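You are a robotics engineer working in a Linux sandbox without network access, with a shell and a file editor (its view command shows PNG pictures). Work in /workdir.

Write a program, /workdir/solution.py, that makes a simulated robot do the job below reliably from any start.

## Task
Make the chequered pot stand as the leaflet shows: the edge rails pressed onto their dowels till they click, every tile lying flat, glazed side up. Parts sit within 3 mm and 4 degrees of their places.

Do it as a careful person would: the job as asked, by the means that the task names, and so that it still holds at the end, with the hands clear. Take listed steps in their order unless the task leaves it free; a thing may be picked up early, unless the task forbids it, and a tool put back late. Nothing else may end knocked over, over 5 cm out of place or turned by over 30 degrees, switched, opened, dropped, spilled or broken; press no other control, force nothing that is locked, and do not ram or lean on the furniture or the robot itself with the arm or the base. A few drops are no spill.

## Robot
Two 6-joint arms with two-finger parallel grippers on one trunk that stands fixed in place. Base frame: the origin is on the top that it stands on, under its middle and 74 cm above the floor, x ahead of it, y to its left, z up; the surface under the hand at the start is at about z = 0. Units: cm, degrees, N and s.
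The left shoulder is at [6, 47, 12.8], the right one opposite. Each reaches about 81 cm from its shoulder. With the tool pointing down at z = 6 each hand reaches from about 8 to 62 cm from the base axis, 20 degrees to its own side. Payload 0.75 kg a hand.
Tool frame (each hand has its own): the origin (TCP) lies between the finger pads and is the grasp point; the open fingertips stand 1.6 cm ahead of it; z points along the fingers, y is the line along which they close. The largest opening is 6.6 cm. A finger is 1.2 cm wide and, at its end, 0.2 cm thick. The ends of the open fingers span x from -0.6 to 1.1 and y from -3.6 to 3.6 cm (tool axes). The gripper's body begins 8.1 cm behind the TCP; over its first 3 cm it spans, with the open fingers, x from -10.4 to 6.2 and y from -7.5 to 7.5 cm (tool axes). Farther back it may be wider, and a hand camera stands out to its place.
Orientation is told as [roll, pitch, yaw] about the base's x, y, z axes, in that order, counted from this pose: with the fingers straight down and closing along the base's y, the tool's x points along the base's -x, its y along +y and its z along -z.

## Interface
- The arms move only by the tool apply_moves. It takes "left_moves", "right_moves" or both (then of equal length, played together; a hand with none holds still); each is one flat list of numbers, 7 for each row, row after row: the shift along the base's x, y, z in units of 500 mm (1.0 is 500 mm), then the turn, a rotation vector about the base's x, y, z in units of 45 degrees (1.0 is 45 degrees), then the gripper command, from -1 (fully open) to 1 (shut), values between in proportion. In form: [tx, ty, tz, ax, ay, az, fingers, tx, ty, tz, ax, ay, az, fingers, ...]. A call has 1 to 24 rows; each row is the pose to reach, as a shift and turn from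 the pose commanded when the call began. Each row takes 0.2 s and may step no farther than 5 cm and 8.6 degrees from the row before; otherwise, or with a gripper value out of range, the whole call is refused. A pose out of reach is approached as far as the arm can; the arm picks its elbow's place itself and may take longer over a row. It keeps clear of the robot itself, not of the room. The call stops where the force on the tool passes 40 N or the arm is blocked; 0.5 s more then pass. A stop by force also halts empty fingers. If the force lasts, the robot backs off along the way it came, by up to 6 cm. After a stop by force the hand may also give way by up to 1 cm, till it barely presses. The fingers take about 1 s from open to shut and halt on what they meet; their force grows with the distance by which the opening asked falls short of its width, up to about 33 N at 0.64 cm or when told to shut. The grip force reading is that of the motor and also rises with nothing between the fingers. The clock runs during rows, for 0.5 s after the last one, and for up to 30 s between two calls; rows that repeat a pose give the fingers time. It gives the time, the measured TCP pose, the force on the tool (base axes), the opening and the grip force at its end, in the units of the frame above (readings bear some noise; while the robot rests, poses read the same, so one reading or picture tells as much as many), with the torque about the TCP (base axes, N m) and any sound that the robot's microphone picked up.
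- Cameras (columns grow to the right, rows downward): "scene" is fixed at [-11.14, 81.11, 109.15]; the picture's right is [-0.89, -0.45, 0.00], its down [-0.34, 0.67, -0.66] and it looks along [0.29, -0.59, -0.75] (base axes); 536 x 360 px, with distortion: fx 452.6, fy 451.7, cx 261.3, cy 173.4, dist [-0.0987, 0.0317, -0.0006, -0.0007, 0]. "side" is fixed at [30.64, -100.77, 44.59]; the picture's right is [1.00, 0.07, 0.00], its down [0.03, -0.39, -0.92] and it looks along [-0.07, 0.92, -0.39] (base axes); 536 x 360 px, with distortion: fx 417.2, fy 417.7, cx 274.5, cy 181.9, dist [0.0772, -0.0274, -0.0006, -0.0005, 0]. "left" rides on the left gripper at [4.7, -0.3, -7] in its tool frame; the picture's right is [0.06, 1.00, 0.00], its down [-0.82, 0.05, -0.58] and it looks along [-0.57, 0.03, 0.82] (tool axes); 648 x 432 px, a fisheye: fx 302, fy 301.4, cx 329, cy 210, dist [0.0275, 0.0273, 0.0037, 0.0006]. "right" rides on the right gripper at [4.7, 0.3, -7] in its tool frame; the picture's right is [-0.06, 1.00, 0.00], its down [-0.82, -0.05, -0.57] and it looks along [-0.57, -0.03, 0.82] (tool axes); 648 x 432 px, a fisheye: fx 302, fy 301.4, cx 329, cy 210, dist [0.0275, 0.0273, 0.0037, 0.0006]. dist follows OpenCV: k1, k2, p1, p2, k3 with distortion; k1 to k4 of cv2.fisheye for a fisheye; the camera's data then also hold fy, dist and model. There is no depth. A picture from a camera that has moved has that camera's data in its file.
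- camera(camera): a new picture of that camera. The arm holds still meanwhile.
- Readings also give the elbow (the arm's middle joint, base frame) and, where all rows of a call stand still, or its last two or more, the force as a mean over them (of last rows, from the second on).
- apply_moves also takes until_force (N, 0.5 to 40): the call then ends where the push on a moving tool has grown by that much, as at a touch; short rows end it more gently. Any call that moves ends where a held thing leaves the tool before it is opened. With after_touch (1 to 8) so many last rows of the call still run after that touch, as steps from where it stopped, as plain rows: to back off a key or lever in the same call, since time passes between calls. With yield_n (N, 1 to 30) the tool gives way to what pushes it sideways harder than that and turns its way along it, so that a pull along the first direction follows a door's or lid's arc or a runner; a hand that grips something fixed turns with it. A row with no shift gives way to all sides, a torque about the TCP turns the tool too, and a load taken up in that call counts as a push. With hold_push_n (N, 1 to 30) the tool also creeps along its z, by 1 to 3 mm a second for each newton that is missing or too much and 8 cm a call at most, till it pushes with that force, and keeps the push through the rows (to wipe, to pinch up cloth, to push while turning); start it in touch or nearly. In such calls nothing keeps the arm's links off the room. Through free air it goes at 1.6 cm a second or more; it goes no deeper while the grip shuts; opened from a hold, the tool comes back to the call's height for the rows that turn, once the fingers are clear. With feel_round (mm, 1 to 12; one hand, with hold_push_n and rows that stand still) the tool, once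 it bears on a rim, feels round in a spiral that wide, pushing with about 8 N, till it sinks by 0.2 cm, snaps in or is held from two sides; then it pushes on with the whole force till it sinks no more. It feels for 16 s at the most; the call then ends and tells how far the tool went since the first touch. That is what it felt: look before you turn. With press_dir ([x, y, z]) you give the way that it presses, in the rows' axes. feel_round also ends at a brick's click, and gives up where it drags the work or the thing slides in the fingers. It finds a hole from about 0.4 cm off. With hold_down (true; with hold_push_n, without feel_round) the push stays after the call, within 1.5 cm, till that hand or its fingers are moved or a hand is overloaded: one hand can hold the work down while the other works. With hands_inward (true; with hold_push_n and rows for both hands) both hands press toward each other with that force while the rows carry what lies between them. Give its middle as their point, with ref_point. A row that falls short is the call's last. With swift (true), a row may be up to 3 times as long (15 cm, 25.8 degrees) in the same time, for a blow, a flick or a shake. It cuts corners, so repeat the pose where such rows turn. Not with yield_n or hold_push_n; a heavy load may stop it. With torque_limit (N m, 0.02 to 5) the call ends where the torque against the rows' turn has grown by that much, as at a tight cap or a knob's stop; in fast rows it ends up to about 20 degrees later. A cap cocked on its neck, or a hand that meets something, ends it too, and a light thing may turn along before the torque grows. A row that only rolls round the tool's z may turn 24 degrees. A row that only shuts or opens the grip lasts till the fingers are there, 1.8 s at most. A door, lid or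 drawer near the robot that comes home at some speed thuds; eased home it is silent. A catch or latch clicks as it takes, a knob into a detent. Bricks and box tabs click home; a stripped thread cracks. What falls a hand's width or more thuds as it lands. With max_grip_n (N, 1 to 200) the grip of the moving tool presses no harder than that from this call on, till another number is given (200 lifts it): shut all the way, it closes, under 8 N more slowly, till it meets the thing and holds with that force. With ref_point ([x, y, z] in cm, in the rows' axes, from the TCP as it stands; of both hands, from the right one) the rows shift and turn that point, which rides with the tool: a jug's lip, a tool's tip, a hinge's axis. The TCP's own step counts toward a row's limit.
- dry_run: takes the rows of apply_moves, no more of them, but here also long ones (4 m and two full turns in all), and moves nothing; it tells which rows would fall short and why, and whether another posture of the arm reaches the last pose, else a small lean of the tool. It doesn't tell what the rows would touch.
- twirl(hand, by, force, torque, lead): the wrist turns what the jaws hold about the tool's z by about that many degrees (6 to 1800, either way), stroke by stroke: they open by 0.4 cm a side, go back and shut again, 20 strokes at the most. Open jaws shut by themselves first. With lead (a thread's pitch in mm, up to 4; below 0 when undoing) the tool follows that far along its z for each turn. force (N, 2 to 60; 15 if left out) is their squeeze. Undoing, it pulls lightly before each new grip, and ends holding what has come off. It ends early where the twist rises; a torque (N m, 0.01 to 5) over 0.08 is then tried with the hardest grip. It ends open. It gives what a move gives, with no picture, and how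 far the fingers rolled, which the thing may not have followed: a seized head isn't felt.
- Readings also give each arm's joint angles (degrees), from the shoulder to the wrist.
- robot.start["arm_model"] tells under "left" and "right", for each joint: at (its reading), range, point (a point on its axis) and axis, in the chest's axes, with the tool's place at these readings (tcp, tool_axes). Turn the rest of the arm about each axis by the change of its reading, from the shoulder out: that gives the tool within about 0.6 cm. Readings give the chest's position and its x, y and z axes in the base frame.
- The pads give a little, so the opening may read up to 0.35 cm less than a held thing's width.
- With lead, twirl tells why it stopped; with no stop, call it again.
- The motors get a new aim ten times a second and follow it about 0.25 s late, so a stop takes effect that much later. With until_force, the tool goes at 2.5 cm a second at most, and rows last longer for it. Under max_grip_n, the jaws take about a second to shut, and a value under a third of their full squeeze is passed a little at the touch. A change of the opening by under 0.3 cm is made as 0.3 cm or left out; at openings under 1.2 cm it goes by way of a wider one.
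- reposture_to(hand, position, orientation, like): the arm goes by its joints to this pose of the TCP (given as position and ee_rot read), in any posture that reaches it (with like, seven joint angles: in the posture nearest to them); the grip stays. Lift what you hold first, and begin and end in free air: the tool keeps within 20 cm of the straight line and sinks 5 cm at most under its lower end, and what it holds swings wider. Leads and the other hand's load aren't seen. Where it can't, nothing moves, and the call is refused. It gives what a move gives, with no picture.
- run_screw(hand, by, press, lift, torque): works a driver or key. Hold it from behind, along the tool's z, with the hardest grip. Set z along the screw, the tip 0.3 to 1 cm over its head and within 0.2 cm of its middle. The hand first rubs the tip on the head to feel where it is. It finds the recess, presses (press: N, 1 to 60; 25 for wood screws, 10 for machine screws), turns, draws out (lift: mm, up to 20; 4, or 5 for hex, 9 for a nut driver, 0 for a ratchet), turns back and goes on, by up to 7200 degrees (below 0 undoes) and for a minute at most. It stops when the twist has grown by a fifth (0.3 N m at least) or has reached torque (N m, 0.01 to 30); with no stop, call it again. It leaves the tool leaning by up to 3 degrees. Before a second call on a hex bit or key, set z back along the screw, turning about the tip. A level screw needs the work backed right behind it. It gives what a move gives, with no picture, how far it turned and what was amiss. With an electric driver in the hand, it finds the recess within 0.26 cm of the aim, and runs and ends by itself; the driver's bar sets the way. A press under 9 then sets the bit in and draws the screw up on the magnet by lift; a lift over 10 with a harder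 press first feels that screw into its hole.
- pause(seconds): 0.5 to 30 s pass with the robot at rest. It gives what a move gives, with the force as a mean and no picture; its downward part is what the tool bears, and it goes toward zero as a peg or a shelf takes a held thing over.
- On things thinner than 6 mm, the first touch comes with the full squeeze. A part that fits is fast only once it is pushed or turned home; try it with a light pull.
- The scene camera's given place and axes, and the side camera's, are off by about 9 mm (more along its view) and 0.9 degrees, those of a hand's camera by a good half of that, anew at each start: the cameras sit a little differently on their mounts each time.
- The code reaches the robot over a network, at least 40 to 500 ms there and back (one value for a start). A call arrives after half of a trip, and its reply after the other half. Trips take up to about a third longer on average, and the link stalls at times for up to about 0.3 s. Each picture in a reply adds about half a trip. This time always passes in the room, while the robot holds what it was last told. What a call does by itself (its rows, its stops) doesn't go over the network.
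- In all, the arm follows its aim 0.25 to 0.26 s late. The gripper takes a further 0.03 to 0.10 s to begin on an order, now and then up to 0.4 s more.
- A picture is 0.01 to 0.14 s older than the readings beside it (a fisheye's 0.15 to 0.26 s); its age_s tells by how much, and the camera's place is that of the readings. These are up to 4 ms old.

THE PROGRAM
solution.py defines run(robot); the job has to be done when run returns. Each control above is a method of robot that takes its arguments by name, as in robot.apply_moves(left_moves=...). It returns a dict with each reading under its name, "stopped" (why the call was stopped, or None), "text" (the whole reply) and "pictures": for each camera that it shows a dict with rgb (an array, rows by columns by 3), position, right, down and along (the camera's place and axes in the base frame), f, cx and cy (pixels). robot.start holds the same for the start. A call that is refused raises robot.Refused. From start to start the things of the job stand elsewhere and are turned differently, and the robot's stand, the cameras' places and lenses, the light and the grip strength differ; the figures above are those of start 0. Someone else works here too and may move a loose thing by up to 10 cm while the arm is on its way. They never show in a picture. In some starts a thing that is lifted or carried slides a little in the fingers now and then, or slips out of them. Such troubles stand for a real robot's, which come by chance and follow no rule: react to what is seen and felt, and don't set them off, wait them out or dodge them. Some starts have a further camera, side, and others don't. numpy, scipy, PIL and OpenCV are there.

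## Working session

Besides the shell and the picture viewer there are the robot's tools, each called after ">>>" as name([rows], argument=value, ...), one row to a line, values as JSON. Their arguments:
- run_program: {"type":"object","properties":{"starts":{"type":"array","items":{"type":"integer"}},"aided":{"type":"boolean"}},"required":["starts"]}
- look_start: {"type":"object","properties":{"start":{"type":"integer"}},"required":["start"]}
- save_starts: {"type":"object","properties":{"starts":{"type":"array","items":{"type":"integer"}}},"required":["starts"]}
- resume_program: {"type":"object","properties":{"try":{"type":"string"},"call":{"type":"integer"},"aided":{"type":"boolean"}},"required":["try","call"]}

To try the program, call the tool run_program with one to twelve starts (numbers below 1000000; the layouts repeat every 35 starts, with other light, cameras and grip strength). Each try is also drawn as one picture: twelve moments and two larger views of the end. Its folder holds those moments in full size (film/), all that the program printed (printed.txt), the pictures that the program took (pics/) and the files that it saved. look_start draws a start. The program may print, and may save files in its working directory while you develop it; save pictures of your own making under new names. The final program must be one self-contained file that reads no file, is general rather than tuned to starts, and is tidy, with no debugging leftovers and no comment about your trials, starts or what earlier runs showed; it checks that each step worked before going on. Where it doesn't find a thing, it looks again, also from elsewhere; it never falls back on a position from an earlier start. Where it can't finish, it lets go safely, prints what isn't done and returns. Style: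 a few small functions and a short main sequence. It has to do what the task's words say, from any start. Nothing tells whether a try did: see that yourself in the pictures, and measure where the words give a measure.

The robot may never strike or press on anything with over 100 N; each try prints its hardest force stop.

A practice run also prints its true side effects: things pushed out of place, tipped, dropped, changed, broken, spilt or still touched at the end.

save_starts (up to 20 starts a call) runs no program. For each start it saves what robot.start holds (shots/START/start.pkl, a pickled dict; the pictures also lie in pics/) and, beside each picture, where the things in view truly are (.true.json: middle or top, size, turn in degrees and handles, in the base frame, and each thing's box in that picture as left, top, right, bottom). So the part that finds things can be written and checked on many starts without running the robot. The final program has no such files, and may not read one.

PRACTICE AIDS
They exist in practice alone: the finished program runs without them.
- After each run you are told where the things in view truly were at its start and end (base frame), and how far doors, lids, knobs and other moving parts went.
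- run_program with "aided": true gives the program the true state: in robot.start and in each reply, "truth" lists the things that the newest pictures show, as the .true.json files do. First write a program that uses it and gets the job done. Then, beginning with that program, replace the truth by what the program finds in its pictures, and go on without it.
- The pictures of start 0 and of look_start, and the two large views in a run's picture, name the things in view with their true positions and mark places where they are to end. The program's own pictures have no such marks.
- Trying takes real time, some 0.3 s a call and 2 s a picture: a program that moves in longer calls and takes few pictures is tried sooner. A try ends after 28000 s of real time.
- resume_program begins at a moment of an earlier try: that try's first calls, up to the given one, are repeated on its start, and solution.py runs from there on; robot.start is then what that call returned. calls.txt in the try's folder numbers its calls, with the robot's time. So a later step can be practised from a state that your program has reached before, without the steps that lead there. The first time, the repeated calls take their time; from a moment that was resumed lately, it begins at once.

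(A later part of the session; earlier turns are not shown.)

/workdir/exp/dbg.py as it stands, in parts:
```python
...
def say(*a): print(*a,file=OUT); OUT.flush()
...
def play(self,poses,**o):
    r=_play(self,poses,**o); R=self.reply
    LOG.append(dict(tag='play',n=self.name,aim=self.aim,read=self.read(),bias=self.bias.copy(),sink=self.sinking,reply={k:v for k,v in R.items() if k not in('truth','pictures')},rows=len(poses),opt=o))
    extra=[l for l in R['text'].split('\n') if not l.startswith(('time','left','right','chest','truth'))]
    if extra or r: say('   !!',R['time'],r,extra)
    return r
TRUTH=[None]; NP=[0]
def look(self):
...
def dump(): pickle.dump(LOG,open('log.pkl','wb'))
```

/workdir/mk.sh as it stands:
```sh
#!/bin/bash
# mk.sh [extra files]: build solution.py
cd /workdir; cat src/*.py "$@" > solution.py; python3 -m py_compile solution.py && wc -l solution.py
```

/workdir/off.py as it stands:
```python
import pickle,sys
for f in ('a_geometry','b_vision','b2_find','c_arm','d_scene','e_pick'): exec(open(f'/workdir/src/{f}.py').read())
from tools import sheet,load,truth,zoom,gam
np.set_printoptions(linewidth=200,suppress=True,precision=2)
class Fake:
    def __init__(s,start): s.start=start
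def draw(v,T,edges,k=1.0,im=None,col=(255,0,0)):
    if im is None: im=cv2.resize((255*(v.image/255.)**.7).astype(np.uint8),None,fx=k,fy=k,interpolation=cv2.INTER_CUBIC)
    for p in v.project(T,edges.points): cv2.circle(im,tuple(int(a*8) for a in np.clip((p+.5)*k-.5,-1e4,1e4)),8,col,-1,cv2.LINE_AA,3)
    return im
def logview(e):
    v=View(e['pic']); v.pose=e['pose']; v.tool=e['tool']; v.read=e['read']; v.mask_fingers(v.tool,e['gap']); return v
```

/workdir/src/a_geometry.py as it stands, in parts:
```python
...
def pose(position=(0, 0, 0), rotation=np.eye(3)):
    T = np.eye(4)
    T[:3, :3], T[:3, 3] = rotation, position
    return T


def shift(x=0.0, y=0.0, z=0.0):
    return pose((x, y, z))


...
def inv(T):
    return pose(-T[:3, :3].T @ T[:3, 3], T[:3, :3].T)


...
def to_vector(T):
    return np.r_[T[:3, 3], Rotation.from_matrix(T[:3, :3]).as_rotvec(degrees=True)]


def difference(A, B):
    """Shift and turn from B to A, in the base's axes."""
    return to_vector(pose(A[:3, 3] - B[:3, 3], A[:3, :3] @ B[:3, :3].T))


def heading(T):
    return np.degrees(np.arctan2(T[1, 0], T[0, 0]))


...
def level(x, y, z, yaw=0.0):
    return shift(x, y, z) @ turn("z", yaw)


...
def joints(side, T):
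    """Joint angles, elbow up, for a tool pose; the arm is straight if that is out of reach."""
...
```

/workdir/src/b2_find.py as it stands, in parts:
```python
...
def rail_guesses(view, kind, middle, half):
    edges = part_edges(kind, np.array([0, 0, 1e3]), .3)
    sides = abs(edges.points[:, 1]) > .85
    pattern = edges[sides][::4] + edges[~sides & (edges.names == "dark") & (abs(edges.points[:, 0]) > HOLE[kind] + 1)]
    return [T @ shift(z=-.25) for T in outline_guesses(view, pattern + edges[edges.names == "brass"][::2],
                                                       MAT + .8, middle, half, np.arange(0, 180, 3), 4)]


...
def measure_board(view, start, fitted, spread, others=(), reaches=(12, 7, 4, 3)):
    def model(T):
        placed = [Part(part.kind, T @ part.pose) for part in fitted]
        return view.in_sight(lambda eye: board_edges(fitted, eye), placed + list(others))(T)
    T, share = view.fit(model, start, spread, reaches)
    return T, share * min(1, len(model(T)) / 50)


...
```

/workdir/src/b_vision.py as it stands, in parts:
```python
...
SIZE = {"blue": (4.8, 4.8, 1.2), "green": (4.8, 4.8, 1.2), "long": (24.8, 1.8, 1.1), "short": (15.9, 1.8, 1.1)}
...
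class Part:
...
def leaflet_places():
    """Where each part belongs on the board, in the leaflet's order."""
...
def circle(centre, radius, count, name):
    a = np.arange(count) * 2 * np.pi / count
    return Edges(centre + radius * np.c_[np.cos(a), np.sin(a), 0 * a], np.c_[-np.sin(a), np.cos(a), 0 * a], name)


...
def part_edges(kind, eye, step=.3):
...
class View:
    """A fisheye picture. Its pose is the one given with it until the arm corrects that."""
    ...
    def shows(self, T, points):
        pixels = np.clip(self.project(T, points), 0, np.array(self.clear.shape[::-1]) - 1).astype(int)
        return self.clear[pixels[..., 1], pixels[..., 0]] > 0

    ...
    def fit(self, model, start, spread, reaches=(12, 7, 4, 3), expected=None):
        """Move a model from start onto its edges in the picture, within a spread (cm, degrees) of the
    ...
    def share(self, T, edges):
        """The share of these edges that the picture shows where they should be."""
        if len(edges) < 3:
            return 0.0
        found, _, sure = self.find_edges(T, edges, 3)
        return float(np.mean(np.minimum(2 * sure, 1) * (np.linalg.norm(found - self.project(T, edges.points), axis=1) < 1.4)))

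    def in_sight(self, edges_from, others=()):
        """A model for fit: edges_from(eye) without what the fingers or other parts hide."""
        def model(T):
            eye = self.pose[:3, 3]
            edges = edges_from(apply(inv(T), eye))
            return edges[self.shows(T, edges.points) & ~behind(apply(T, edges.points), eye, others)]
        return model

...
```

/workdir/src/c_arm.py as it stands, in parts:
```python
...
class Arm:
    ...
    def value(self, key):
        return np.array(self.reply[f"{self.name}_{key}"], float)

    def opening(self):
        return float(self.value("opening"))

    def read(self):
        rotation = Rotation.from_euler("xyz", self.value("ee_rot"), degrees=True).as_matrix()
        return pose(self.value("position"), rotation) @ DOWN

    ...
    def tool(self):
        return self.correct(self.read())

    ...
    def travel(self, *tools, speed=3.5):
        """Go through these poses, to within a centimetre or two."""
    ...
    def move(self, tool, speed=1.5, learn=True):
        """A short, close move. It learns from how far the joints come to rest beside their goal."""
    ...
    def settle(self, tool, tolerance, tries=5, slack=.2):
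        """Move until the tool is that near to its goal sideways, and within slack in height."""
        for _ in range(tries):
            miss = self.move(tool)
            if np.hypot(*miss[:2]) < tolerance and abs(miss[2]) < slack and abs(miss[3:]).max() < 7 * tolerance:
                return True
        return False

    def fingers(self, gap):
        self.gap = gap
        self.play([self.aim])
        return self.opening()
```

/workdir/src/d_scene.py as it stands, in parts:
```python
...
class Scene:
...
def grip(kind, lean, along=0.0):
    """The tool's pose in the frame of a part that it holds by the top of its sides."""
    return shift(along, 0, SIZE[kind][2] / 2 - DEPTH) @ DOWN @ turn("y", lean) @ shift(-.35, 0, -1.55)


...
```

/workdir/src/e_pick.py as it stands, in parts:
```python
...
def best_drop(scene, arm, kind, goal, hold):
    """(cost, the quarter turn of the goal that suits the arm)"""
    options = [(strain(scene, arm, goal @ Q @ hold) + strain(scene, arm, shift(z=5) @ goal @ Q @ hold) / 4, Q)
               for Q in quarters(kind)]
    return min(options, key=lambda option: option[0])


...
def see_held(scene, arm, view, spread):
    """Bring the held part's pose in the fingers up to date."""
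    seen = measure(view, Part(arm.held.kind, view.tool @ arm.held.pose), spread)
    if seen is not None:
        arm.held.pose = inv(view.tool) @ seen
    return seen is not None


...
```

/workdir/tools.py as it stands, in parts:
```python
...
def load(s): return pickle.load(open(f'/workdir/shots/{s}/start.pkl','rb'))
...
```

View /workdir/v/a.png

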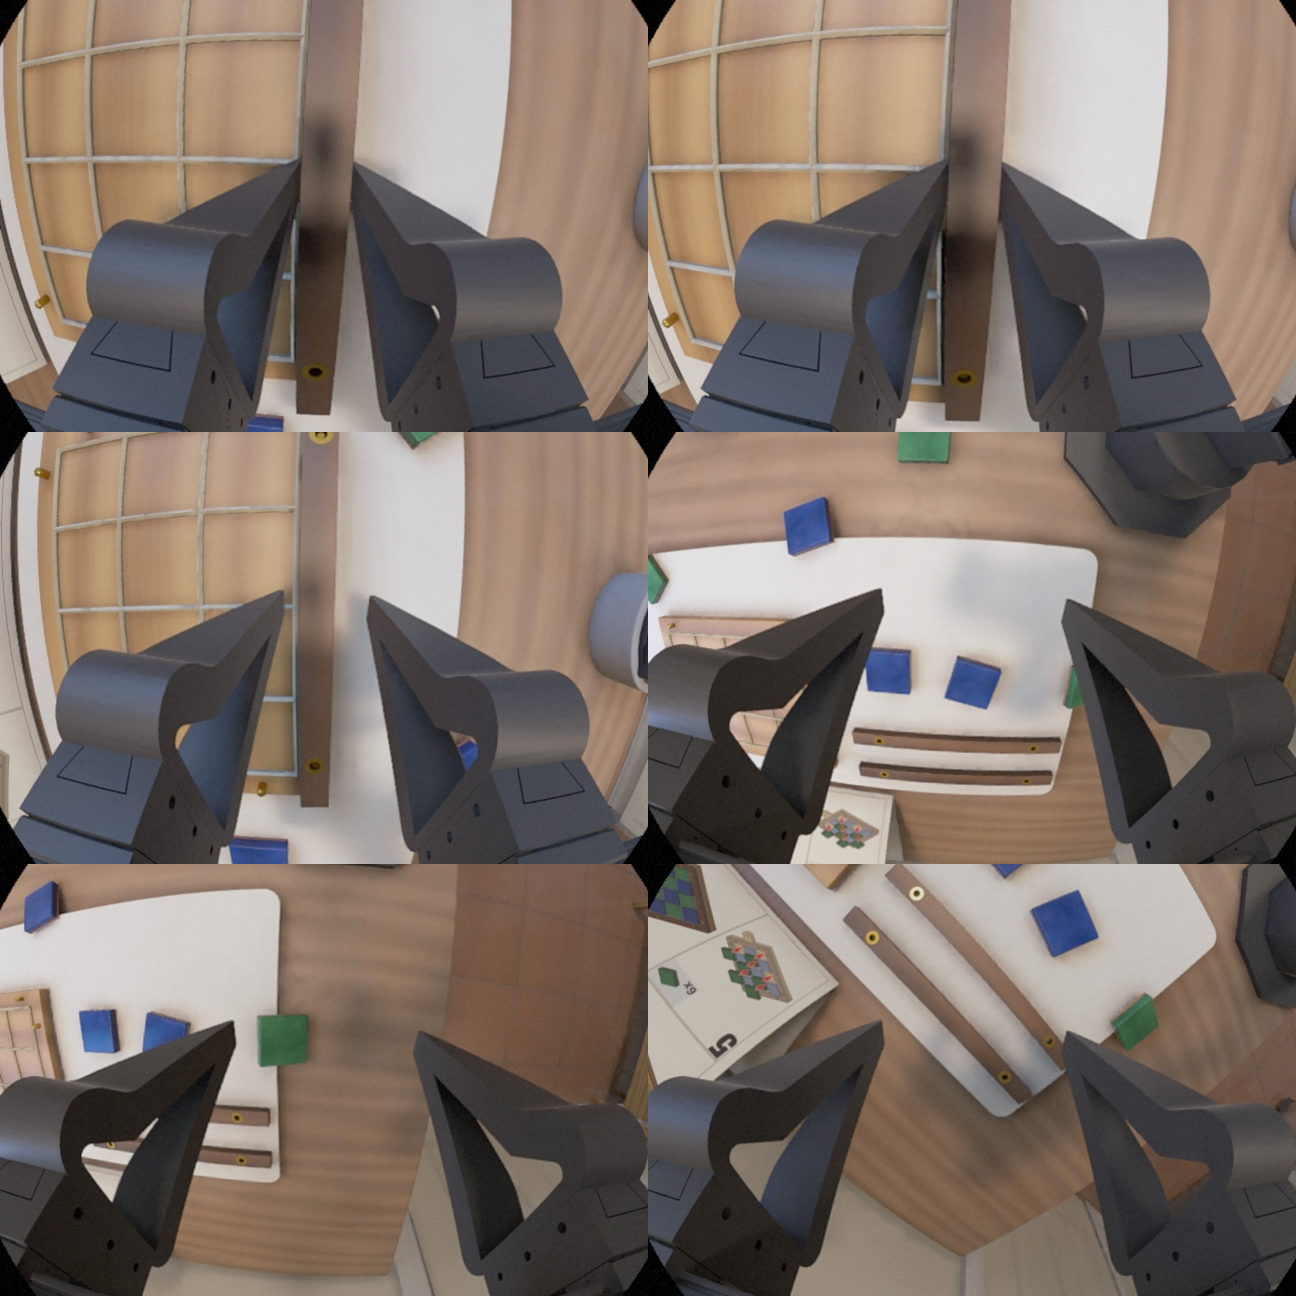

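```bash
cd /workdir; cat > /tmp/a.py <<'E'
exec(open('/workdir/off.py').read())
L=pickle.load(open('runs/011_start2/log.pkl','rb'))
P=[e for e in L if e['tag']=='pic']
for e in (P[10],P[12]):
    v=logview(e)
    for g in rail_guesses(v,'long',v.pose[:2,3],32):
        model = v.in_sight(lambda eye: part_edges('long', eye))
        T,s=v.fit(model,g,(2, 2, .8, 2, 2, 5),(14,9,6,4,3)); ed=model(T)
        rings = [circle((x, 0, .55), .65, 12, "brass") for x in (-9.05,9.05)]
        print(e['k'],to_vector(g)[[0,1,5]],to_vector(T),round(s,2),[(v.shows(T,r.points).mean(),round(v.share(T,r),2)) for r in rings])
# state for resume at call 59
pl=[e for e in L if e['tag']=='play' and e['reply']['time']==99.8][0]; e=P[21]
st=dict(aim=pl['aim'],bias=pl['bias'],sinking=pl['sink'],mount=inv(e['tool'])@e['pose'],given_mount=inv(e['read'])@View(e['pic']).pose,held=e['held'],board=e['scene']['board'],error=np.array([ 1.73, -0.18, -0.26, -5.9 , -1.36,  0.04, -0.73, -0.07, -0.41]))
pickle.dump(st,open('st59.pkl','wb'))
E
python3 /tmp/a.py
cat > exp/e6.py <<'E'
NAMES={k:k for k in SIZE}
class Lost(Trouble): pass
def rel_err(scene,arm,goal):
    view=arm.look(); ok=see_held(scene,arm,view,(.1,.05,.05,.5,.3,.5))
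    B,q=measure_board(view,scene.board,scene.fitted,(1,1,.2,.6,.6,2),[Part(arm.held.kind,view.tool@arm.held.pose)])
    say('  pic',NP[0],ok,'board',difference(B,scene.board),round(q,2),'held',to_vector(HOLD@arm.held.pose),'err',to_vector(inv(B@goal)@view.tool@arm.held.pose))
    say('   truth',[(t['centre'],t['yaw'],t['tilt']) for t in TRUTH[0] if 'long' in t['name'] and t['centre'][2]>2])
    if q>.5: scene.board=level(*B[:2,3],2.8,heading(B))
    return B
def state(arm,B,goal): return f"t {arm.reply['time']} rel {to_vector(inv(B@goal)@arm.tool()@arm.held.pose)} F {arm.value('force')} op {arm.opening()}"
def restore(robot):
    global HOLD
    st=pickle.load(open('/workdir/st59.pkl','rb'))
    arm=Arm.__new__(Arm); arm.robot=robot; arm.name='left'; arm.side=1; arm.reply=robot.start; arm.gap=0
    for k in ('aim','bias','sinking','mount','given_mount','error'): setattr(arm,k,st[k])
    arm.held=Part(*st['held']); scene=Scene.__new__(Scene); scene.arms=[arm]; scene.board=st['board']; scene.leaflet=None; scene.loose=[]; scene.fitted=[]; scene.active=arm; SC[0]=scene
    HOLD=grip('long',20); place=leaflet_places()[1]
    goal=place.pose@best_drop(scene,arm,'long',scene.board@place.pose,HOLD)[1]
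    return scene,arm,goal
def main(robot):
    scene,arm,goal=restore(robot)
    at=lambda B,h,dx=0,dy=0:B@shift(z=h)@goal@shift(dx,dy)@inv(arm.held.pose)
    for dx,dy,push in ((.25,0,10),(0,.25,10),(-.2,-.2,28)):
        B=rel_err(scene,arm,goal)
        say('settled',arm.settle(at(B,1.2,dx,dy),.04,8,.15),state(arm,B,goal))
        arm.play([arm.aim]*2,hold_push_n=push,feel_round=4,press_dir=[0,0,-1]); say(state(arm,B,goal),difference(arm.aim,arm.read()))
        B=rel_err(scene,arm,goal)
        if push<20:
            arm.aim=arm.read(); arm.move(at(B,2.5),learn=False); arm.settle(at(B,1.6),.1,3)
    arm.fingers(3); say(arm.value('force')); arm.held=None; arm.travel(shift(z=6)@arm.tool()); arm.look();  say('   truth',[(t['centre'],t['yaw'],t['tilt']) for t in TRUTH[0] if 'long' in t['name'] and t['centre'][2]>2])
def run(robot):
    try: main(robot)
    finally: dump()
E
./mk.sh exp/dbg.py exp/e6.py
```

```text
11 [46.27 28.4  90.  ] [47.06 28.56  1.36  0.81  1.07 90.06] 0.91 [(np.float64(1.0), 0.58), (np.float64(1.0), 0.33)]
11 [40.87 28.4  90.  ] [41.51 28.53  1.39  0.74  0.89 90.15] 0.93 [(np.float64(1.0), 0.5), (np.float64(1.0), 0.33)]
11 [46.27 31.1  90.  ] [47.19 31.59  1.21  0.72  0.64 90.25] 0.74 [(np.float64(1.0), 0.01), (np.float64(1.0), 0.05)]
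11 [46.27 25.7  90.  ] [47.25 25.55  1.18  0.57  0.75 90.11] 0.76 [(np.float64(1.0), 0.01), (np.float64(1.0), 0.07)]
13 [46.86 28.12 90.  ] [46.91 28.36  1.52 -0.6  -0.4  90.35] 0.99 [(np.float64(1.0), 1.0), (np.float64(1.0), 1.0)]
13 [46.86 31.12 90.  ] [46.9  31.46  1.45 -0.55 -0.2  90.32] 0.73 [(np.float64(1.0), 0.0), (np.float64(1.0), 0.01)]
13 [41.46 28.12 90.  ] [41.38 28.35  1.87 -0.44  0.46 90.39] 0.92 [(np.float64(1.0), 0.05), (np.float64(1.0), 1.0)]
13 [46.86 25.42 90.  ] [46.94 25.31  1.48 -0.45 -0.28 90.37] 0.72 [(np.float64(1.0), 0.0), (np.float64(1.0), 0.05)]
966 solution.py
```

>>> resume_program(try="011_start2", call=59, aided=true)

```text
start 2: the program ran to its end; ended at 174 s after 44 calls; force stops 0; side effects: none; picture: runs/012_start2/film.png
truly, at the start (base frame, cm): blue tile middle [17.7, 12.3, 1.4], turned 106.0 degrees; green tile middle [33.2, 41.6, 1.6], turned -91.0 degrees; blue tile middle [17.3, -22.4, 1.4], turned 27.0 degrees; green tile middle [24.9, -35.2, 1.8], turned 167.0 degrees; blue tile middle [33.4, 29.3, 1.8], turned 75.0 degrees; green tile middle [33.6, -42.8, 1.8], turned 145.0 degrees; blue tile middle [32.5, -32.5, 1.8], turned -87.0 degrees; green tile middle [22.3, -13.6, 1.8], turned -140.0 degrees; blue tile middle [32.5, 20.5, 1.8], turned -91.0 degrees; green tile middle [32.5, -24.5, 1.8], turned -92.0 degrees; blue tile middle [12.0, -34.0, 0.6], turned -3.0 degrees; green tile middle [9.4, 23.6, 0.6], turned -1.0 degrees; long edge rail middle [41.5, 27.8, 1.8], turned -90.0 degrees; long edge rail middle [47.0, 27.8, 1.8], turned -90.0 degrees; short edge rail middle [41.5, -32.0, 1.8], turned 0.0 degrees; short edge rail middle [47.0, -32.0, 1.8], turned 0.0 degrees
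truly, at the end (base frame, cm): blue tile middle [17.7, 12.2, 1.4], turned 105.0 degrees; green tile middle [33.2, 41.7, 1.5], turned -90.0 degrees; blue tile middle [17.2, -22.4, 1.4], turned 27.0 degrees; green tile middle [24.9, -35.2, 1.8], turned 167.0 degrees; blue tile middle [33.4, 29.3, 1.8], turned 75.0 degrees; green tile middle [33.6, -42.8, 1.8], turned 145.0 degrees; blue tile middle [32.5, -32.5, 1.8], turned -87.0 degrees; green tile middle [22.3, -13.6, 1.8], turned -140.0 degrees; blue tile middle [32.5, 20.5, 1.8], turned -91.0 degrees; green tile middle [32.5, -24.5, 1.8], turned -92.0 degrees; blue tile middle [12.0, -34.0, 0.6], turned -3.0 degrees; green tile middle [9.4, 23.6, 0.6], turned -1.0 degrees; long edge rail middle [41.5, 27.8, 1.8], turned -90.0 degrees; long edge rail middle [27.8, -0.2, 3.4], turned -93.0 degrees; short edge rail middle [41.5, -32.0, 1.8], turned 0.0 degrees; short edge rail middle [47.0, -32.0, 1.8], turned 0.0 degrees
```

```bash
cd /workdir; cut -c1-420 runs/012_start2/out.txt
```

```text
  pic 1 True board [-0.   -0.02  0.01  0.18 -0.2  -0.09] 0.78 held [ 0.05  0.01 -0.08  0.36  0.2  -0.25] err [ 0.13  0.07  1.29  0.05 -0.07 -0.07]
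   truth [([28.0, 0.0, 4.5], -90.0, 1)]
settled False t 107.8 rel [ 0.44  0.08  1.16  0.17 -0.35 -0.03] F [-6.2  9.6  0.1] op 1.7
   !! 112.4 stopped in row 2 (left hand): it sank and bears again, or is held from two sides; the commanded pose is now the measured one ['the left tool went since the first touch: [-0.02, 0.01, -0.11]', 'heard: snap', 'stopped in row 2 (left hand): it sank and bears again, or is held from two sides; the commanded pose is now the measured one']
t 112.4 rel [ 0.03 -0.03  0.08  0.09  0.57 -0.03] F [ 2.8 -3.2  3.5] op 1.7 [0. 0. 0. 0. 0. 0.]
  pic 2 True board [ 0.01 -0.01 -0.04  0.03  0.01  0.01] 0.76 held [ 0.03  0.01 -0.09  0.36  0.27 -0.26] err [ 0.11  0.01  0.05 -0.18  0.48 -0.03]
   truth [([28.1, 0.0, 3.4], -90.0, 0)]
  pic 3 False board [ 0.15 -0.02  0.01 -0.15  0.2  -0.28] 0.46 held [ 0.03  0.01 -0.09  0.36  0.27 -0.26] err [ 0.11  0.08  1.43 -0.41 -0.43  0.44]
   truth [([28.2, 0.0, 4.7], -90.0, 4)]
settled False t 124.8 rel [-0.03  0.38  1.13  0.3  -0.13 -0.08] F [-7.1 12.9 -3.6] op 1.73
   !! 139.5 None ['the left tool went since the first touch: [-0.91, 0.39, -0.22]']
t 139.5 rel [-0.15  1.31 -0.1  -1.37  2.31 -2.  ] F [ 13.4 -14.8   9.8] op 1.73 [ 0.71 -0.41  1.23  2.03  1.66  0.72]
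  pic 4 False board [ 0.   -0.39  0.01 -0.14  0.01 -2.17] 0.44 held [ 0.03  0.01 -0.09  0.36  0.27 -0.26] err [-0.03  1.17 -0.08 -1.21  2.29 -0.15]
   truth [([26.9, -0.1, 3.4], -92.0, 0)]
  pic 5 True board [ 0.16 -0.4   0.13  0.21  0.15 -0.99] 0.47 held [ 0.01  0.01 -0.1   0.36  0.39 -0.47] err [ 0.34  0.17  0.97  0.35  0.05 -1.24]
   truth [([28.1, 0.0, 4.5], -92.0, 4)]
settled False t 151.9 rel [-0.2  -0.29  1.2  -0.03 -0.16 -0.08] F [-2.   6.2 -2. ] op 1.73
   !! 170.5 None ['the left tool went since the first touch: [0.16, 0.11, -0.23]']
t 170.5 rel [-0.43 -0.28 -0.2  -0.56  1.53 -0.4 ] F [11.  -6.5  6.1] op 1.7 [ 0.76 -0.71  2.77 -0.69 -0.6   0.88]
  pic 6 False board [ 0.43 -0.73 -0.    0.09 -0.05 -1.64] 0.75 held [ 0.01  0.01 -0.1   0.36  0.39 -0.47] err [-0.1   0.01 -0.06 -0.42  1.31  0.19]
   truth [([28.5, -0.5, 3.4], -92.0, 0)]
[ 5.9 -3.2  9.8]
   truth [([27.8, -0.2, 3.4], -93.0, 0)]
```

```bash
cd /workdir
cat > /tmp/a.py <<'E'
exec(open('/workdir/off.py').read())
L=pickle.load(open('runs/012_start2/log.pkl','rb'))
for e in L[:12]:
    if e['tag']=='play':
        print(e['reply']['time'],e['rows'],'cmd',joints(1,e['aim']),'read',joints(1,e['read']),e['read'][:3,3],e['reply']['left_force'])
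print()
L=pickle.load(open('runs/011_start2/log.pkl','rb'))
for e in L:
    if e['tag']=='play' and 91<e['reply']['time']<112:
        print(e['reply']['time'],e['rows'],'cmd',joints(1,e['aim']),'read',joints(1,e['read']),e['read'][:3,3],e['reply']['left_force'])
E
python3 /tmp/a.py
```

```text
101.1 1 cmd [ 57.54  22.74  91.89  20.82  48.43 140.37] read [ 58.11  23.91  90.97  18.18  50.11 143.33] [28.54  1.71  6.55] [6.7, -10.5, -0.7]
102.1 1 cmd [ 57.46  22.62  92.4   20.82  48.23 140.31] read [ 58.07  23.67  91.73  18.3   49.6  143.19] [28.46  1.91  6.38] [7.2, -11.7, -0.6]
103.0 1 cmd [ 57.4   22.65  92.28  20.75  48.34 140.33] read [ 58.04  23.66  91.74  18.34  49.64 143.03] [28.47  1.93  6.38] [6.5, -11.2, -1.5]
103.9 1 cmd [ 57.37  22.67  92.15  20.65  48.42 140.45] read [ 58.05  23.59  91.8   18.23  49.58 143.12] [28.48  1.95  6.4 ] [5.5, -10.8, -2.8]
104.8 1 cmd [ 57.33  22.74  91.99  20.63  48.54 140.51] read [ 58.03  23.52  91.88  18.24  49.58 143.09] [28.48  1.99  6.42] [3.1, -6.4, -4.1]
106.0 2 cmd [ 57.3   24.65  91.78  20.59  48.66 140.6 ] read [ 57.98  23.55  91.81  18.04  49.89 143.11] [28.5   2.09  6.39] [-3.8, 4.0, 1.2]
106.9 1 cmd [ 57.31  24.75  91.61  20.68  48.59 140.66] read [ 57.98  23.53  91.81  18.03  50.03 143.23] [28.47  2.12  6.4 ] [-5.9, 9.2, -0.9]
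107.8 1 cmd [ 57.31  24.85  91.44  20.77  48.44 140.65] read [ 57.96  23.6   91.7   18.1   50.1  143.27] [28.48  2.09  6.4 ] [-6.2, 9.6, 0.1]
112.4 2 cmd [ 57.91  24.78  92.29  19.16  47.61 142.2 ] read [ 57.91  24.78  92.29  19.16  47.61 142.2 ] [28.66  1.73  5.31] [2.8, -3.2, 3.5]
114.1 3 cmd [ 57.36  22.54  89.61  20.65  50.54 141.24] read [ 57.5   24.79  89.97  20.03  50.96 142.13] [28.7   1.47  6.43] [-1.7, 2.3, -9.6]

93.1 20 cmd [ 57.61  23.12  87.63  19.25  54.37 143.03] read [ 58.08  22.14  87.2   17.04  55.84 145.25] [28.6   1.55  9.74] [-1.3, 2.5, 2.3]
94.6 2 cmd [ 57.68  25.07  90.3   19.88  50.42 141.92] read [ 58.13  23.92  89.53  17.42  52.17 144.61] [28.61  1.68  7.14] [1.7, -2.3, 3.3]
95.6 1 cmd [ 57.68  25.05  91.57  20.35  48.49 140.98] read [ 58.12  24.06  90.71  17.44  50.38 144.26] [28.68  1.79  6.49] [2.1, -3.5, 3.5]
96.7 2 cmd [ 57.69  23.11  91.65  20.9   48.38 140.41] read [ 58.15  23.97  91.12  18.09  49.81 143.47] [28.55  1.71  6.43] [4.9, -7.8, -1.8]
97.6 1 cmd [ 57.68  23.03  91.49  20.87  48.6  140.49] read [ 58.13  23.97  91.09  18.19  49.9  143.39] [28.53  1.71  6.44] [1.1, -1.4, -3.9]
98.5 1 cmd [ 57.68  22.94  91.34  20.78  48.78 140.63] read [ 58.13  23.96  91.06  18.21  50.09 143.39] [28.5   1.74  6.46] [1.2, -2.0, -3.9]
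99.8 1 cmd [ 57.69  23.03  91.32  20.71  48.69 140.65] read [ 58.13  23.95  90.96  18.07  50.13 143.51] [28.54  1.72  6.51] [1.9, -2.5, -4.3]
102.6 10 cmd [ 57.68  25.29  91.76  20.87  47.78 140.39] read [ 58.31  24.04  91.22  17.88  49.26 143.51] [28.56  1.6   6.34] [1.9, -1.8, 4.2]
104.1 4 cmd [ 57.68  25.7   92.13  21.03  47.01 140.15] read [ 58.29  24.11  91.5   17.92  48.77 143.46] [28.6   1.62  6.16] [-0.4, 3.4, 14.4]
105.6 4 cmd [ 57.68  26.49  92.13  21.03  47.01 140.15] read [ 58.28  24.09  91.58  18.02  48.63 143.36] [28.6   1.61  6.15] [-1.6, 4.3, 18.3]
107.3 5 cmd [ 57.68  27.62  92.13  21.03  47.01 140.15] read [ 58.22  24.11  91.6   18.23  48.59 143.15] [28.61  1.6   6.14] [-7.4, 13.5, 18.5]
109.0 5 cmd [ 57.68  28.75  92.13  21.03  47.01 140.15] read [ 58.2   25.2   91.69  18.37  48.33 143.11] [28.56  1.68  5.16] [-0.7, 4.3, 21.8]
110.8 5 cmd [ 57.68  29.89  92.13  21.03  47.01 140.15] read [ 58.09  25.25  91.71  18.69  48.3  142.87] [28.58  1.68  5.13] [-2.2, 7.7, 29.2]
```

```bash
cd /workdir; python3 - <<'E'
s=open('exp/e6.py').read()
a=s.index('def main'); b=s.index('def run')
s=s[:a]+'''def main(robot):
    import os
    scene,arm,goal=restore(robot)
    at=lambda B,h,dx=0,dy=0:B@shift(z=h)@goal@shift(dx,dy)@inv(arm.held.pose)
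    dx,dy,push=((.3,0,10),(0,.3,10),(-.2,-.2,25),(0,0,25))[len(os.listdir('/workdir/runs'))%4]
    say('TEST',dx,dy,push)
    arm.move(at(scene.board,2.2)); arm.settle(at(scene.board,1.7),.1,3)
    B=rel_err(scene,arm,goal)
    say('settled',arm.settle(at(B,1.6,dx,dy),.04,6,.15),state(arm,B,goal))
    for k in range(2):
        arm.play([arm.aim]*2,hold_push_n=push,feel_round=4,press_dir=[0,0,-1]); say(state(arm,B,goal),difference(arm.aim,arm.read()))
        snap='snap' in arm.reply['text']
        B=rel_err(scene,arm,goal); push=28
        if snap: break
    arm.aim=arm.read(); arm.fingers(3); say(arm.value('force')); arm.held=None; arm.travel(shift(z=6)@arm.tool()); arm.look();  say('   truth',[(t['centre'],t['yaw'],t['tilt']) for t in TRUTH[0] if 'long' in t['name'] and t['centre'][2]>2])
'''+s[b:]
open('exp/e6.py','w').write(s)
E
./mk.sh exp/dbg.py exp/e6.py
```

```text
970 solution.py
```

>>> resume_program(try="011_start2", call=59, aided=true)

```text
start 2: the program ran to its end; ended at 143 s after 18 calls; force stops 0; side effects: none; picture: runs/013_start2/film.png
truly, at the start (base frame, cm): blue tile middle [17.7, 12.3, 1.4], turned 106.0 degrees; green tile middle [33.2, 41.6, 1.6], turned -91.0 degrees; blue tile middle [17.3, -22.4, 1.4], turned 27.0 degrees; green tile middle [24.9, -35.2, 1.8], turned 167.0 degrees; blue tile middle [33.4, 29.3, 1.8], turned 75.0 degrees; green tile middle [33.6, -42.8, 1.8], turned 145.0 degrees; blue tile middle [32.5, -32.5, 1.8], turned -87.0 degrees; green tile middle [22.3, -13.6, 1.8], turned -140.0 degrees; blue tile middle [32.5, 20.5, 1.8], turned -91.0 degrees; green tile middle [32.5, -24.5, 1.8], turned -92.0 degrees; blue tile middle [12.0, -34.0, 0.6], turned -3.0 degrees; green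 tile middle [9.4, 23.6, 0.6], turned -1.0 degrees; long edge rail middle [41.5, 27.8, 1.8], turned -90.0 degrees; long edge rail middle [47.0, 27.8, 1.8], turned -90.0 degrees; short edge rail middle [41.5, -32.0, 1.8], turned 0.0 degrees; short edge rail middle [47.0, -32.0, 1.8], turned 0.0 degrees
truly, at the end (base frame, cm): blue tile middle [17.7, 12.2, 1.4], turned 105.0 degrees; green tile middle [33.2, 41.6, 1.6], turned -90.0 degrees; blue tile middle [17.3, -22.4, 1.4], turned 27.0 degrees; green tile middle [24.9, -35.2, 1.8], turned 167.0 degrees; blue tile middle [33.4, 29.3, 1.8], turned 75.0 degrees; green tile middle [33.6, -42.8, 1.8], turned 145.0 degrees; blue tile middle [32.5, -32.5, 1.8], turned -87.0 degrees; green tile middle [22.3, -13.6, 1.8], turned -140.0 degrees; blue tile middle [32.5, 20.5, 1.8], turned -91.0 degrees; green tile middle [32.5, -24.5, 1.8], turned -92.0 degrees; blue tile middle [12.0, -34.0, 0.6], turned -3.0 degrees; green tile middle [9.4, 23.6, 0.6], turned -1.0 degrees; long edge rail middle [41.5, 27.8, 1.8], turned -90.0 degrees; long edge rail middle [27.6, 0.6, 3.5], turned -90.0 degrees; short edge rail middle [41.5, -32.0, 1.8], turned 0.0 degrees; short edge rail middle [47.0, -32.0, 1.8], turned 0.0 degrees
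```

>>> resume_program(try="011_start2", call=59, aided=true)

```text
start 2: the program ran to its end; ended at 137 s after 18 calls; force stops 0; side effects: none; picture: runs/014_start2/film.png
truly, at the start (base frame, cm): blue tile middle [17.7, 12.3, 1.4], turned 106.0 degrees; green tile middle [33.2, 41.6, 1.6], turned -91.0 degrees; blue tile middle [17.3, -22.4, 1.4], turned 27.0 degrees; green tile middle [24.9, -35.2, 1.8], turned 167.0 degrees; blue tile middle [33.4, 29.3, 1.8], turned 75.0 degrees; green tile middle [33.6, -42.8, 1.8], turned 145.0 degrees; blue tile middle [32.5, -32.5, 1.8], turned -87.0 degrees; green tile middle [22.3, -13.6, 1.8], turned -140.0 degrees; blue tile middle [32.5, 20.5, 1.8], turned -91.0 degrees; green tile middle [32.5, -24.5, 1.8], turned -92.0 degrees; blue tile middle [12.0, -34.0, 0.6], turned -3.0 degrees; green tile middle [9.4, 23.6, 0.6], turned -1.0 degrees; long edge rail middle [41.5, 27.8, 1.8], turned -90.0 degrees; long edge rail middle [47.0, 27.8, 1.8], turned -90.0 degrees; short edge rail middle [41.5, -32.0, 1.8], turned 0.0 degrees; short edge rail middle [47.0, -32.0, 1.8], turned 0.0 degrees
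truly, at the end (base frame, cm): blue tile middle [17.7, 12.2, 1.4], turned 105.0 degrees; green tile middle [33.2, 41.6, 1.6], turned -90.0 degrees; blue tile middle [17.3, -22.4, 1.4], turned 27.0 degrees; green tile middle [24.9, -35.2, 1.8], turned 167.0 degrees; blue tile middle [33.4, 29.3, 1.8], turned 75.0 degrees; green tile middle [33.6, -42.8, 1.8], turned 145.0 degrees; blue tile middle [32.5, -32.5, 1.8], turned -87.0 degrees; green tile middle [22.3, -13.6, 1.8], turned -140.0 degrees; blue tile middle [32.5, 20.5, 1.8], turned -91.0 degrees; green tile middle [32.5, -24.5, 1.8], turned -92.0 degrees; blue tile middle [12.0, -34.0, 0.6], turned -3.0 degrees; green tile middle [9.4, 23.6, 0.6], turned -1.0 degrees; long edge rail middle [41.5, 27.8, 1.8], turned -90.0 degrees; long edge rail middle [29.8, -1.5, 3.8], turned -91.0 degrees; short edge rail middle [41.5, -32.0, 1.8], turned 0.0 degrees; short edge rail middle [47.0, -32.0, 1.8], turned 0.0 degrees
```

>>> resume_program(try="011_start2", call=59, aided=true)

```text
start 2: the program ran to its end; ended at 137 s after 18 calls; force stops 0; side effects: none; picture: runs/015_start2/film.png
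truly, at the start (base frame, cm): blue tile middle [17.7, 12.3, 1.4], turned 106.0 degrees; green tile middle [33.2, 41.6, 1.6], turned -91.0 degrees; blue tile middle [17.3, -22.4, 1.4], turned 27.0 degrees; green tile middle [24.9, -35.2, 1.8], turned 167.0 degrees; blue tile middle [33.4, 29.3, 1.8], turned 75.0 degrees; green tile middle [33.6, -42.8, 1.8], turned 145.0 degrees; blue tile middle [32.5, -32.5, 1.8], turned -87.0 degrees; green tile middle [22.3, -13.6, 1.8], turned -140.0 degrees; blue tile middle [32.5, 20.5, 1.8], turned -91.0 degrees; green tile middle [32.5, -24.5, 1.8], turned -92.0 degrees; blue tile middle [12.0, -34.0, 0.6], turned -3.0 degrees; green tile middle [9.4, 23.6, 0.6], turned -1.0 degrees; long edge rail middle [41.5, 27.8, 1.8], turned -90.0 degrees; long edge rail middle [47.0, 27.8, 1.8], turned -90.0 degrees; short edge rail middle [41.5, -32.0, 1.8], turned 0.0 degrees; short edge rail middle [47.0, -32.0, 1.8], turned 0.0 degrees
truly, at the end (base frame, cm): blue tile middle [17.7, 12.2, 1.4], turned 105.0 degrees; green tile middle [33.2, 41.6, 1.6], turned -90.0 degrees; blue tile middle [17.3, -22.4, 1.4], turned 27.0 degrees; green tile middle [24.9, -35.2, 1.8], turned 167.0 degrees; blue tile middle [33.4, 29.3, 1.8], turned 75.0 degrees; green tile middle [33.6, -42.8, 1.8], turned 145.0 degrees; blue tile middle [32.5, -32.5, 1.8], turned -87.0 degrees; green tile middle [22.3, -13.6, 1.8], turned -140.0 degrees; blue tile middle [32.5, 20.5, 1.8], turned -91.0 degrees; green tile middle [32.5, -24.5, 1.8], turned -92.0 degrees; blue tile middle [12.0, -34.0, 0.6], turned -3.0 degrees; green tile middle [9.4, 23.6, 0.6], turned -1.0 degrees; long edge rail middle [41.5, 27.8, 1.8], turned -90.0 degrees; long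 edge rail middle [26.5, 0.8, 3.5], turned -89.0 degrees; short edge rail middle [41.5, -32.0, 1.8], turned 0.0 degrees; short edge rail middle [47.0, -32.0, 1.8], turned 0.0 degrees
```

```bash
cd /workdir; for r in runs/01[345]_start2; do sed 's/stopped in row.*hand): \([^;]*\);[^[]*\[/\1 [/' $r/out.txt | cut -c1-250; done
```

```text
TEST 0 0.3 10
  pic 1 True board [ 0.03  0.01 -0.02  0.23 -0.25 -0.03] 0.81 held [ 0.05  0.01 -0.09  0.35  0.18 -0.25] err [-0.09 -0.03  1.96 -0.05  0.58  0.1 ]
   truth [([28.1, -0.3, 5.2], -90.0, 1)]
settled False t 109.7 rel [ 0.07  0.23  1.67 -0.29 -0.09 -0.08] F [ 2.6 -4.6 -1. ] op 1.7
   !! 121.8 it sank and bears again, or is held from two sides ['the left tool went since the first touch: [0.1, 0.27, -1.13]', 'stopped in row 2 (left hand): it sank and bears again, or is held from two sides; the commanded pose is now the measured 
t 121.8 rel [-0.09  0.1  -0.05 -0.99  2.04 -0.01] F [ 3.2 -4.   3.9] op 1.7 [0. 0. 0. 0. 0. 0.]
  pic 2 False board [-0.07 -0.01 -0.01 -0.08 -0.02 -0.22] 0.81 held [ 0.05  0.01 -0.09  0.35  0.18 -0.25] err [ 0.    0.01 -0.09 -1.22  1.67  0.2 ]
   truth [([28.0, 0.0, 3.5], -90.0, 0)]
   !! 139.5 None ['the left tool went since the first touch: [-0.21, 0.17, -0.05]']
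t 139.5 rel [-0.    0.18 -0.09 -1.99  4.05  2.32] F [ 6.2 -8.2 13.4] op 1.73 [ 0.12 -0.22  0.08  2.    0.91 -2.48]
  pic 3 False board [-0.2   0.27  0.   -0.01 -0.11  0.8 ] 0.84 held [ 0.05  0.01 -0.09  0.35  0.18 -0.25] err [-0.04  0.02 -0.09 -1.89  4.11  1.54]
   truth [([27.9, 0.1, 3.5], -89.0, 0)]
[-1.7 -4.3 13.9]
   truth [([27.6, 0.6, 3.5], -90.0, 0)]
TEST -0.2 -0.2 25
  pic 1 True board [ 0.03  0.01 -0.01  0.23 -0.25 -0.04] 0.81 held [ 0.05  0.01 -0.09  0.35  0.18 -0.25] err [-0.11 -0.03  1.96 -0.07  0.65  0.09]
   truth [([28.2, -0.3, 5.2], -90.0, 0)]
settled False t 110.0 rel [-0.36 -0.35  1.57 -0.04  0.26  0.05] F [  5.6 -10.5  -2.9] op 1.7
   !! 125.7 it sank and bears again, or is held from two sides ['the left tool went since the first touch: [0.67, -0.23, -0.78]', 'stopped in row 2 (left hand): it sank and bears again, or is held from two sides; the commanded pose is now the measure
t 125.7 rel [-0.84 -0.99  0.33 -1.37  3.74 -1.57] F [ 3.4 -4.6  1.5] op 1.73 [0. 0. 0. 0. 0. 0.]
  pic 2 False board [-0.04 -0.04  0.   -0.01 -0.14 -0.11] 0.91 held [ 0.05  0.01 -0.09  0.35  0.18 -0.25] err [-0.73 -1.02  0.31 -1.51  3.44 -1.51]
   truth [([29.1, -0.7, 4.1], -91.0, 2)]
   !! 134.1 it sank and bears again, or is held from two sides ['the left tool went since the first touch: [0.49, -0.57, -0.65]', 'stopped in row 2 (left hand): it sank and bears again, or is held from two sides; the commanded pose is now the measure
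t 134.1 rel [-1.76 -1.74 -0.26 -2.91  7.54 -1.49] F [-1.9  1.5  0.7] op 1.73 [0. 0. 0. 0. 0. 0.]
  pic 3 False board [-0.05 -0.    0.   -0.02 -0.13  0.05] 0.73 held [ 0.05  0.01 -0.09  0.35  0.18 -0.25] err [-1.64 -1.75 -0.28 -3.    7.42 -1.53]
   truth [([29.8, -1.5, 3.8], -91.0, 3)]
[ 0.7 -0.9  1.6]
   truth [([29.8, -1.5, 3.8], -91.0, 0)]
TEST 0 0 25
  pic 1 True board [ 0.03  0.02 -0.01  0.23 -0.25 -0.03] 0.81 held [ 0.05  0.01 -0.09  0.35  0.19 -0.25] err [-0.1  -0.03  1.95 -0.08  0.62  0.08]
   truth [([28.2, -0.3, 5.2], -90.0, 1)]
settled False t 109.9 rel [ 0.1  -0.11  1.43 -0.19 -0.21  0.09] F [-0.2  1.1  1.8] op 1.7
   !! 120.0 it sank and bears again, or is held from two sides ['the left tool went since the first touch: [-0.39, 0.23, -1.18]', 'stopped in row 2 (left hand): it sank and bears again, or is held from two sides; the commanded pose is now the measure
t 120.0 rel [-0.08  0.07 -0.07 -0.71  1.76  0.22] F [ 2.8 -3.7  2.6] op 1.7 [0. 0. 0. 0. 0. 0.]
  pic 2 False board [-0.1  -0.06 -0.01  0.04 -0.04 -0.19] 0.76 held [ 0.05  0.01 -0.09  0.35  0.19 -0.25] err [ 0.03  0.02 -0.1  -1.02  1.55  0.41]
   truth [([28.1, 0.0, 3.5], -90.0, 0)]
   !! 133.6 None ['the left tool went since the first touch: [-1.05, 0.38, -0.03]']
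t 133.6 rel [ 0.27  0.94 -0.12 -2.22  4.09  2.54] F [ 10.3 -13.8   8.1] op 1.73 [ 0.93 -0.47  0.12  2.02  1.48 -2.62]
  pic 3 False board [-0.96  0.63 -0.01 -0.05 -0.08  1.64] 0.76 held [ 0.05  0.01 -0.09  0.35  0.19 -0.25] err [-0.    0.02 -0.1  -2.12  4.05  0.89]
   truth [([27.1, 0.3, 3.5], -88.0, 0)]
[ 3.2 -8.5 11.3]
   truth [([26.5, 0.8, 3.5], -89.0, 0)]
```

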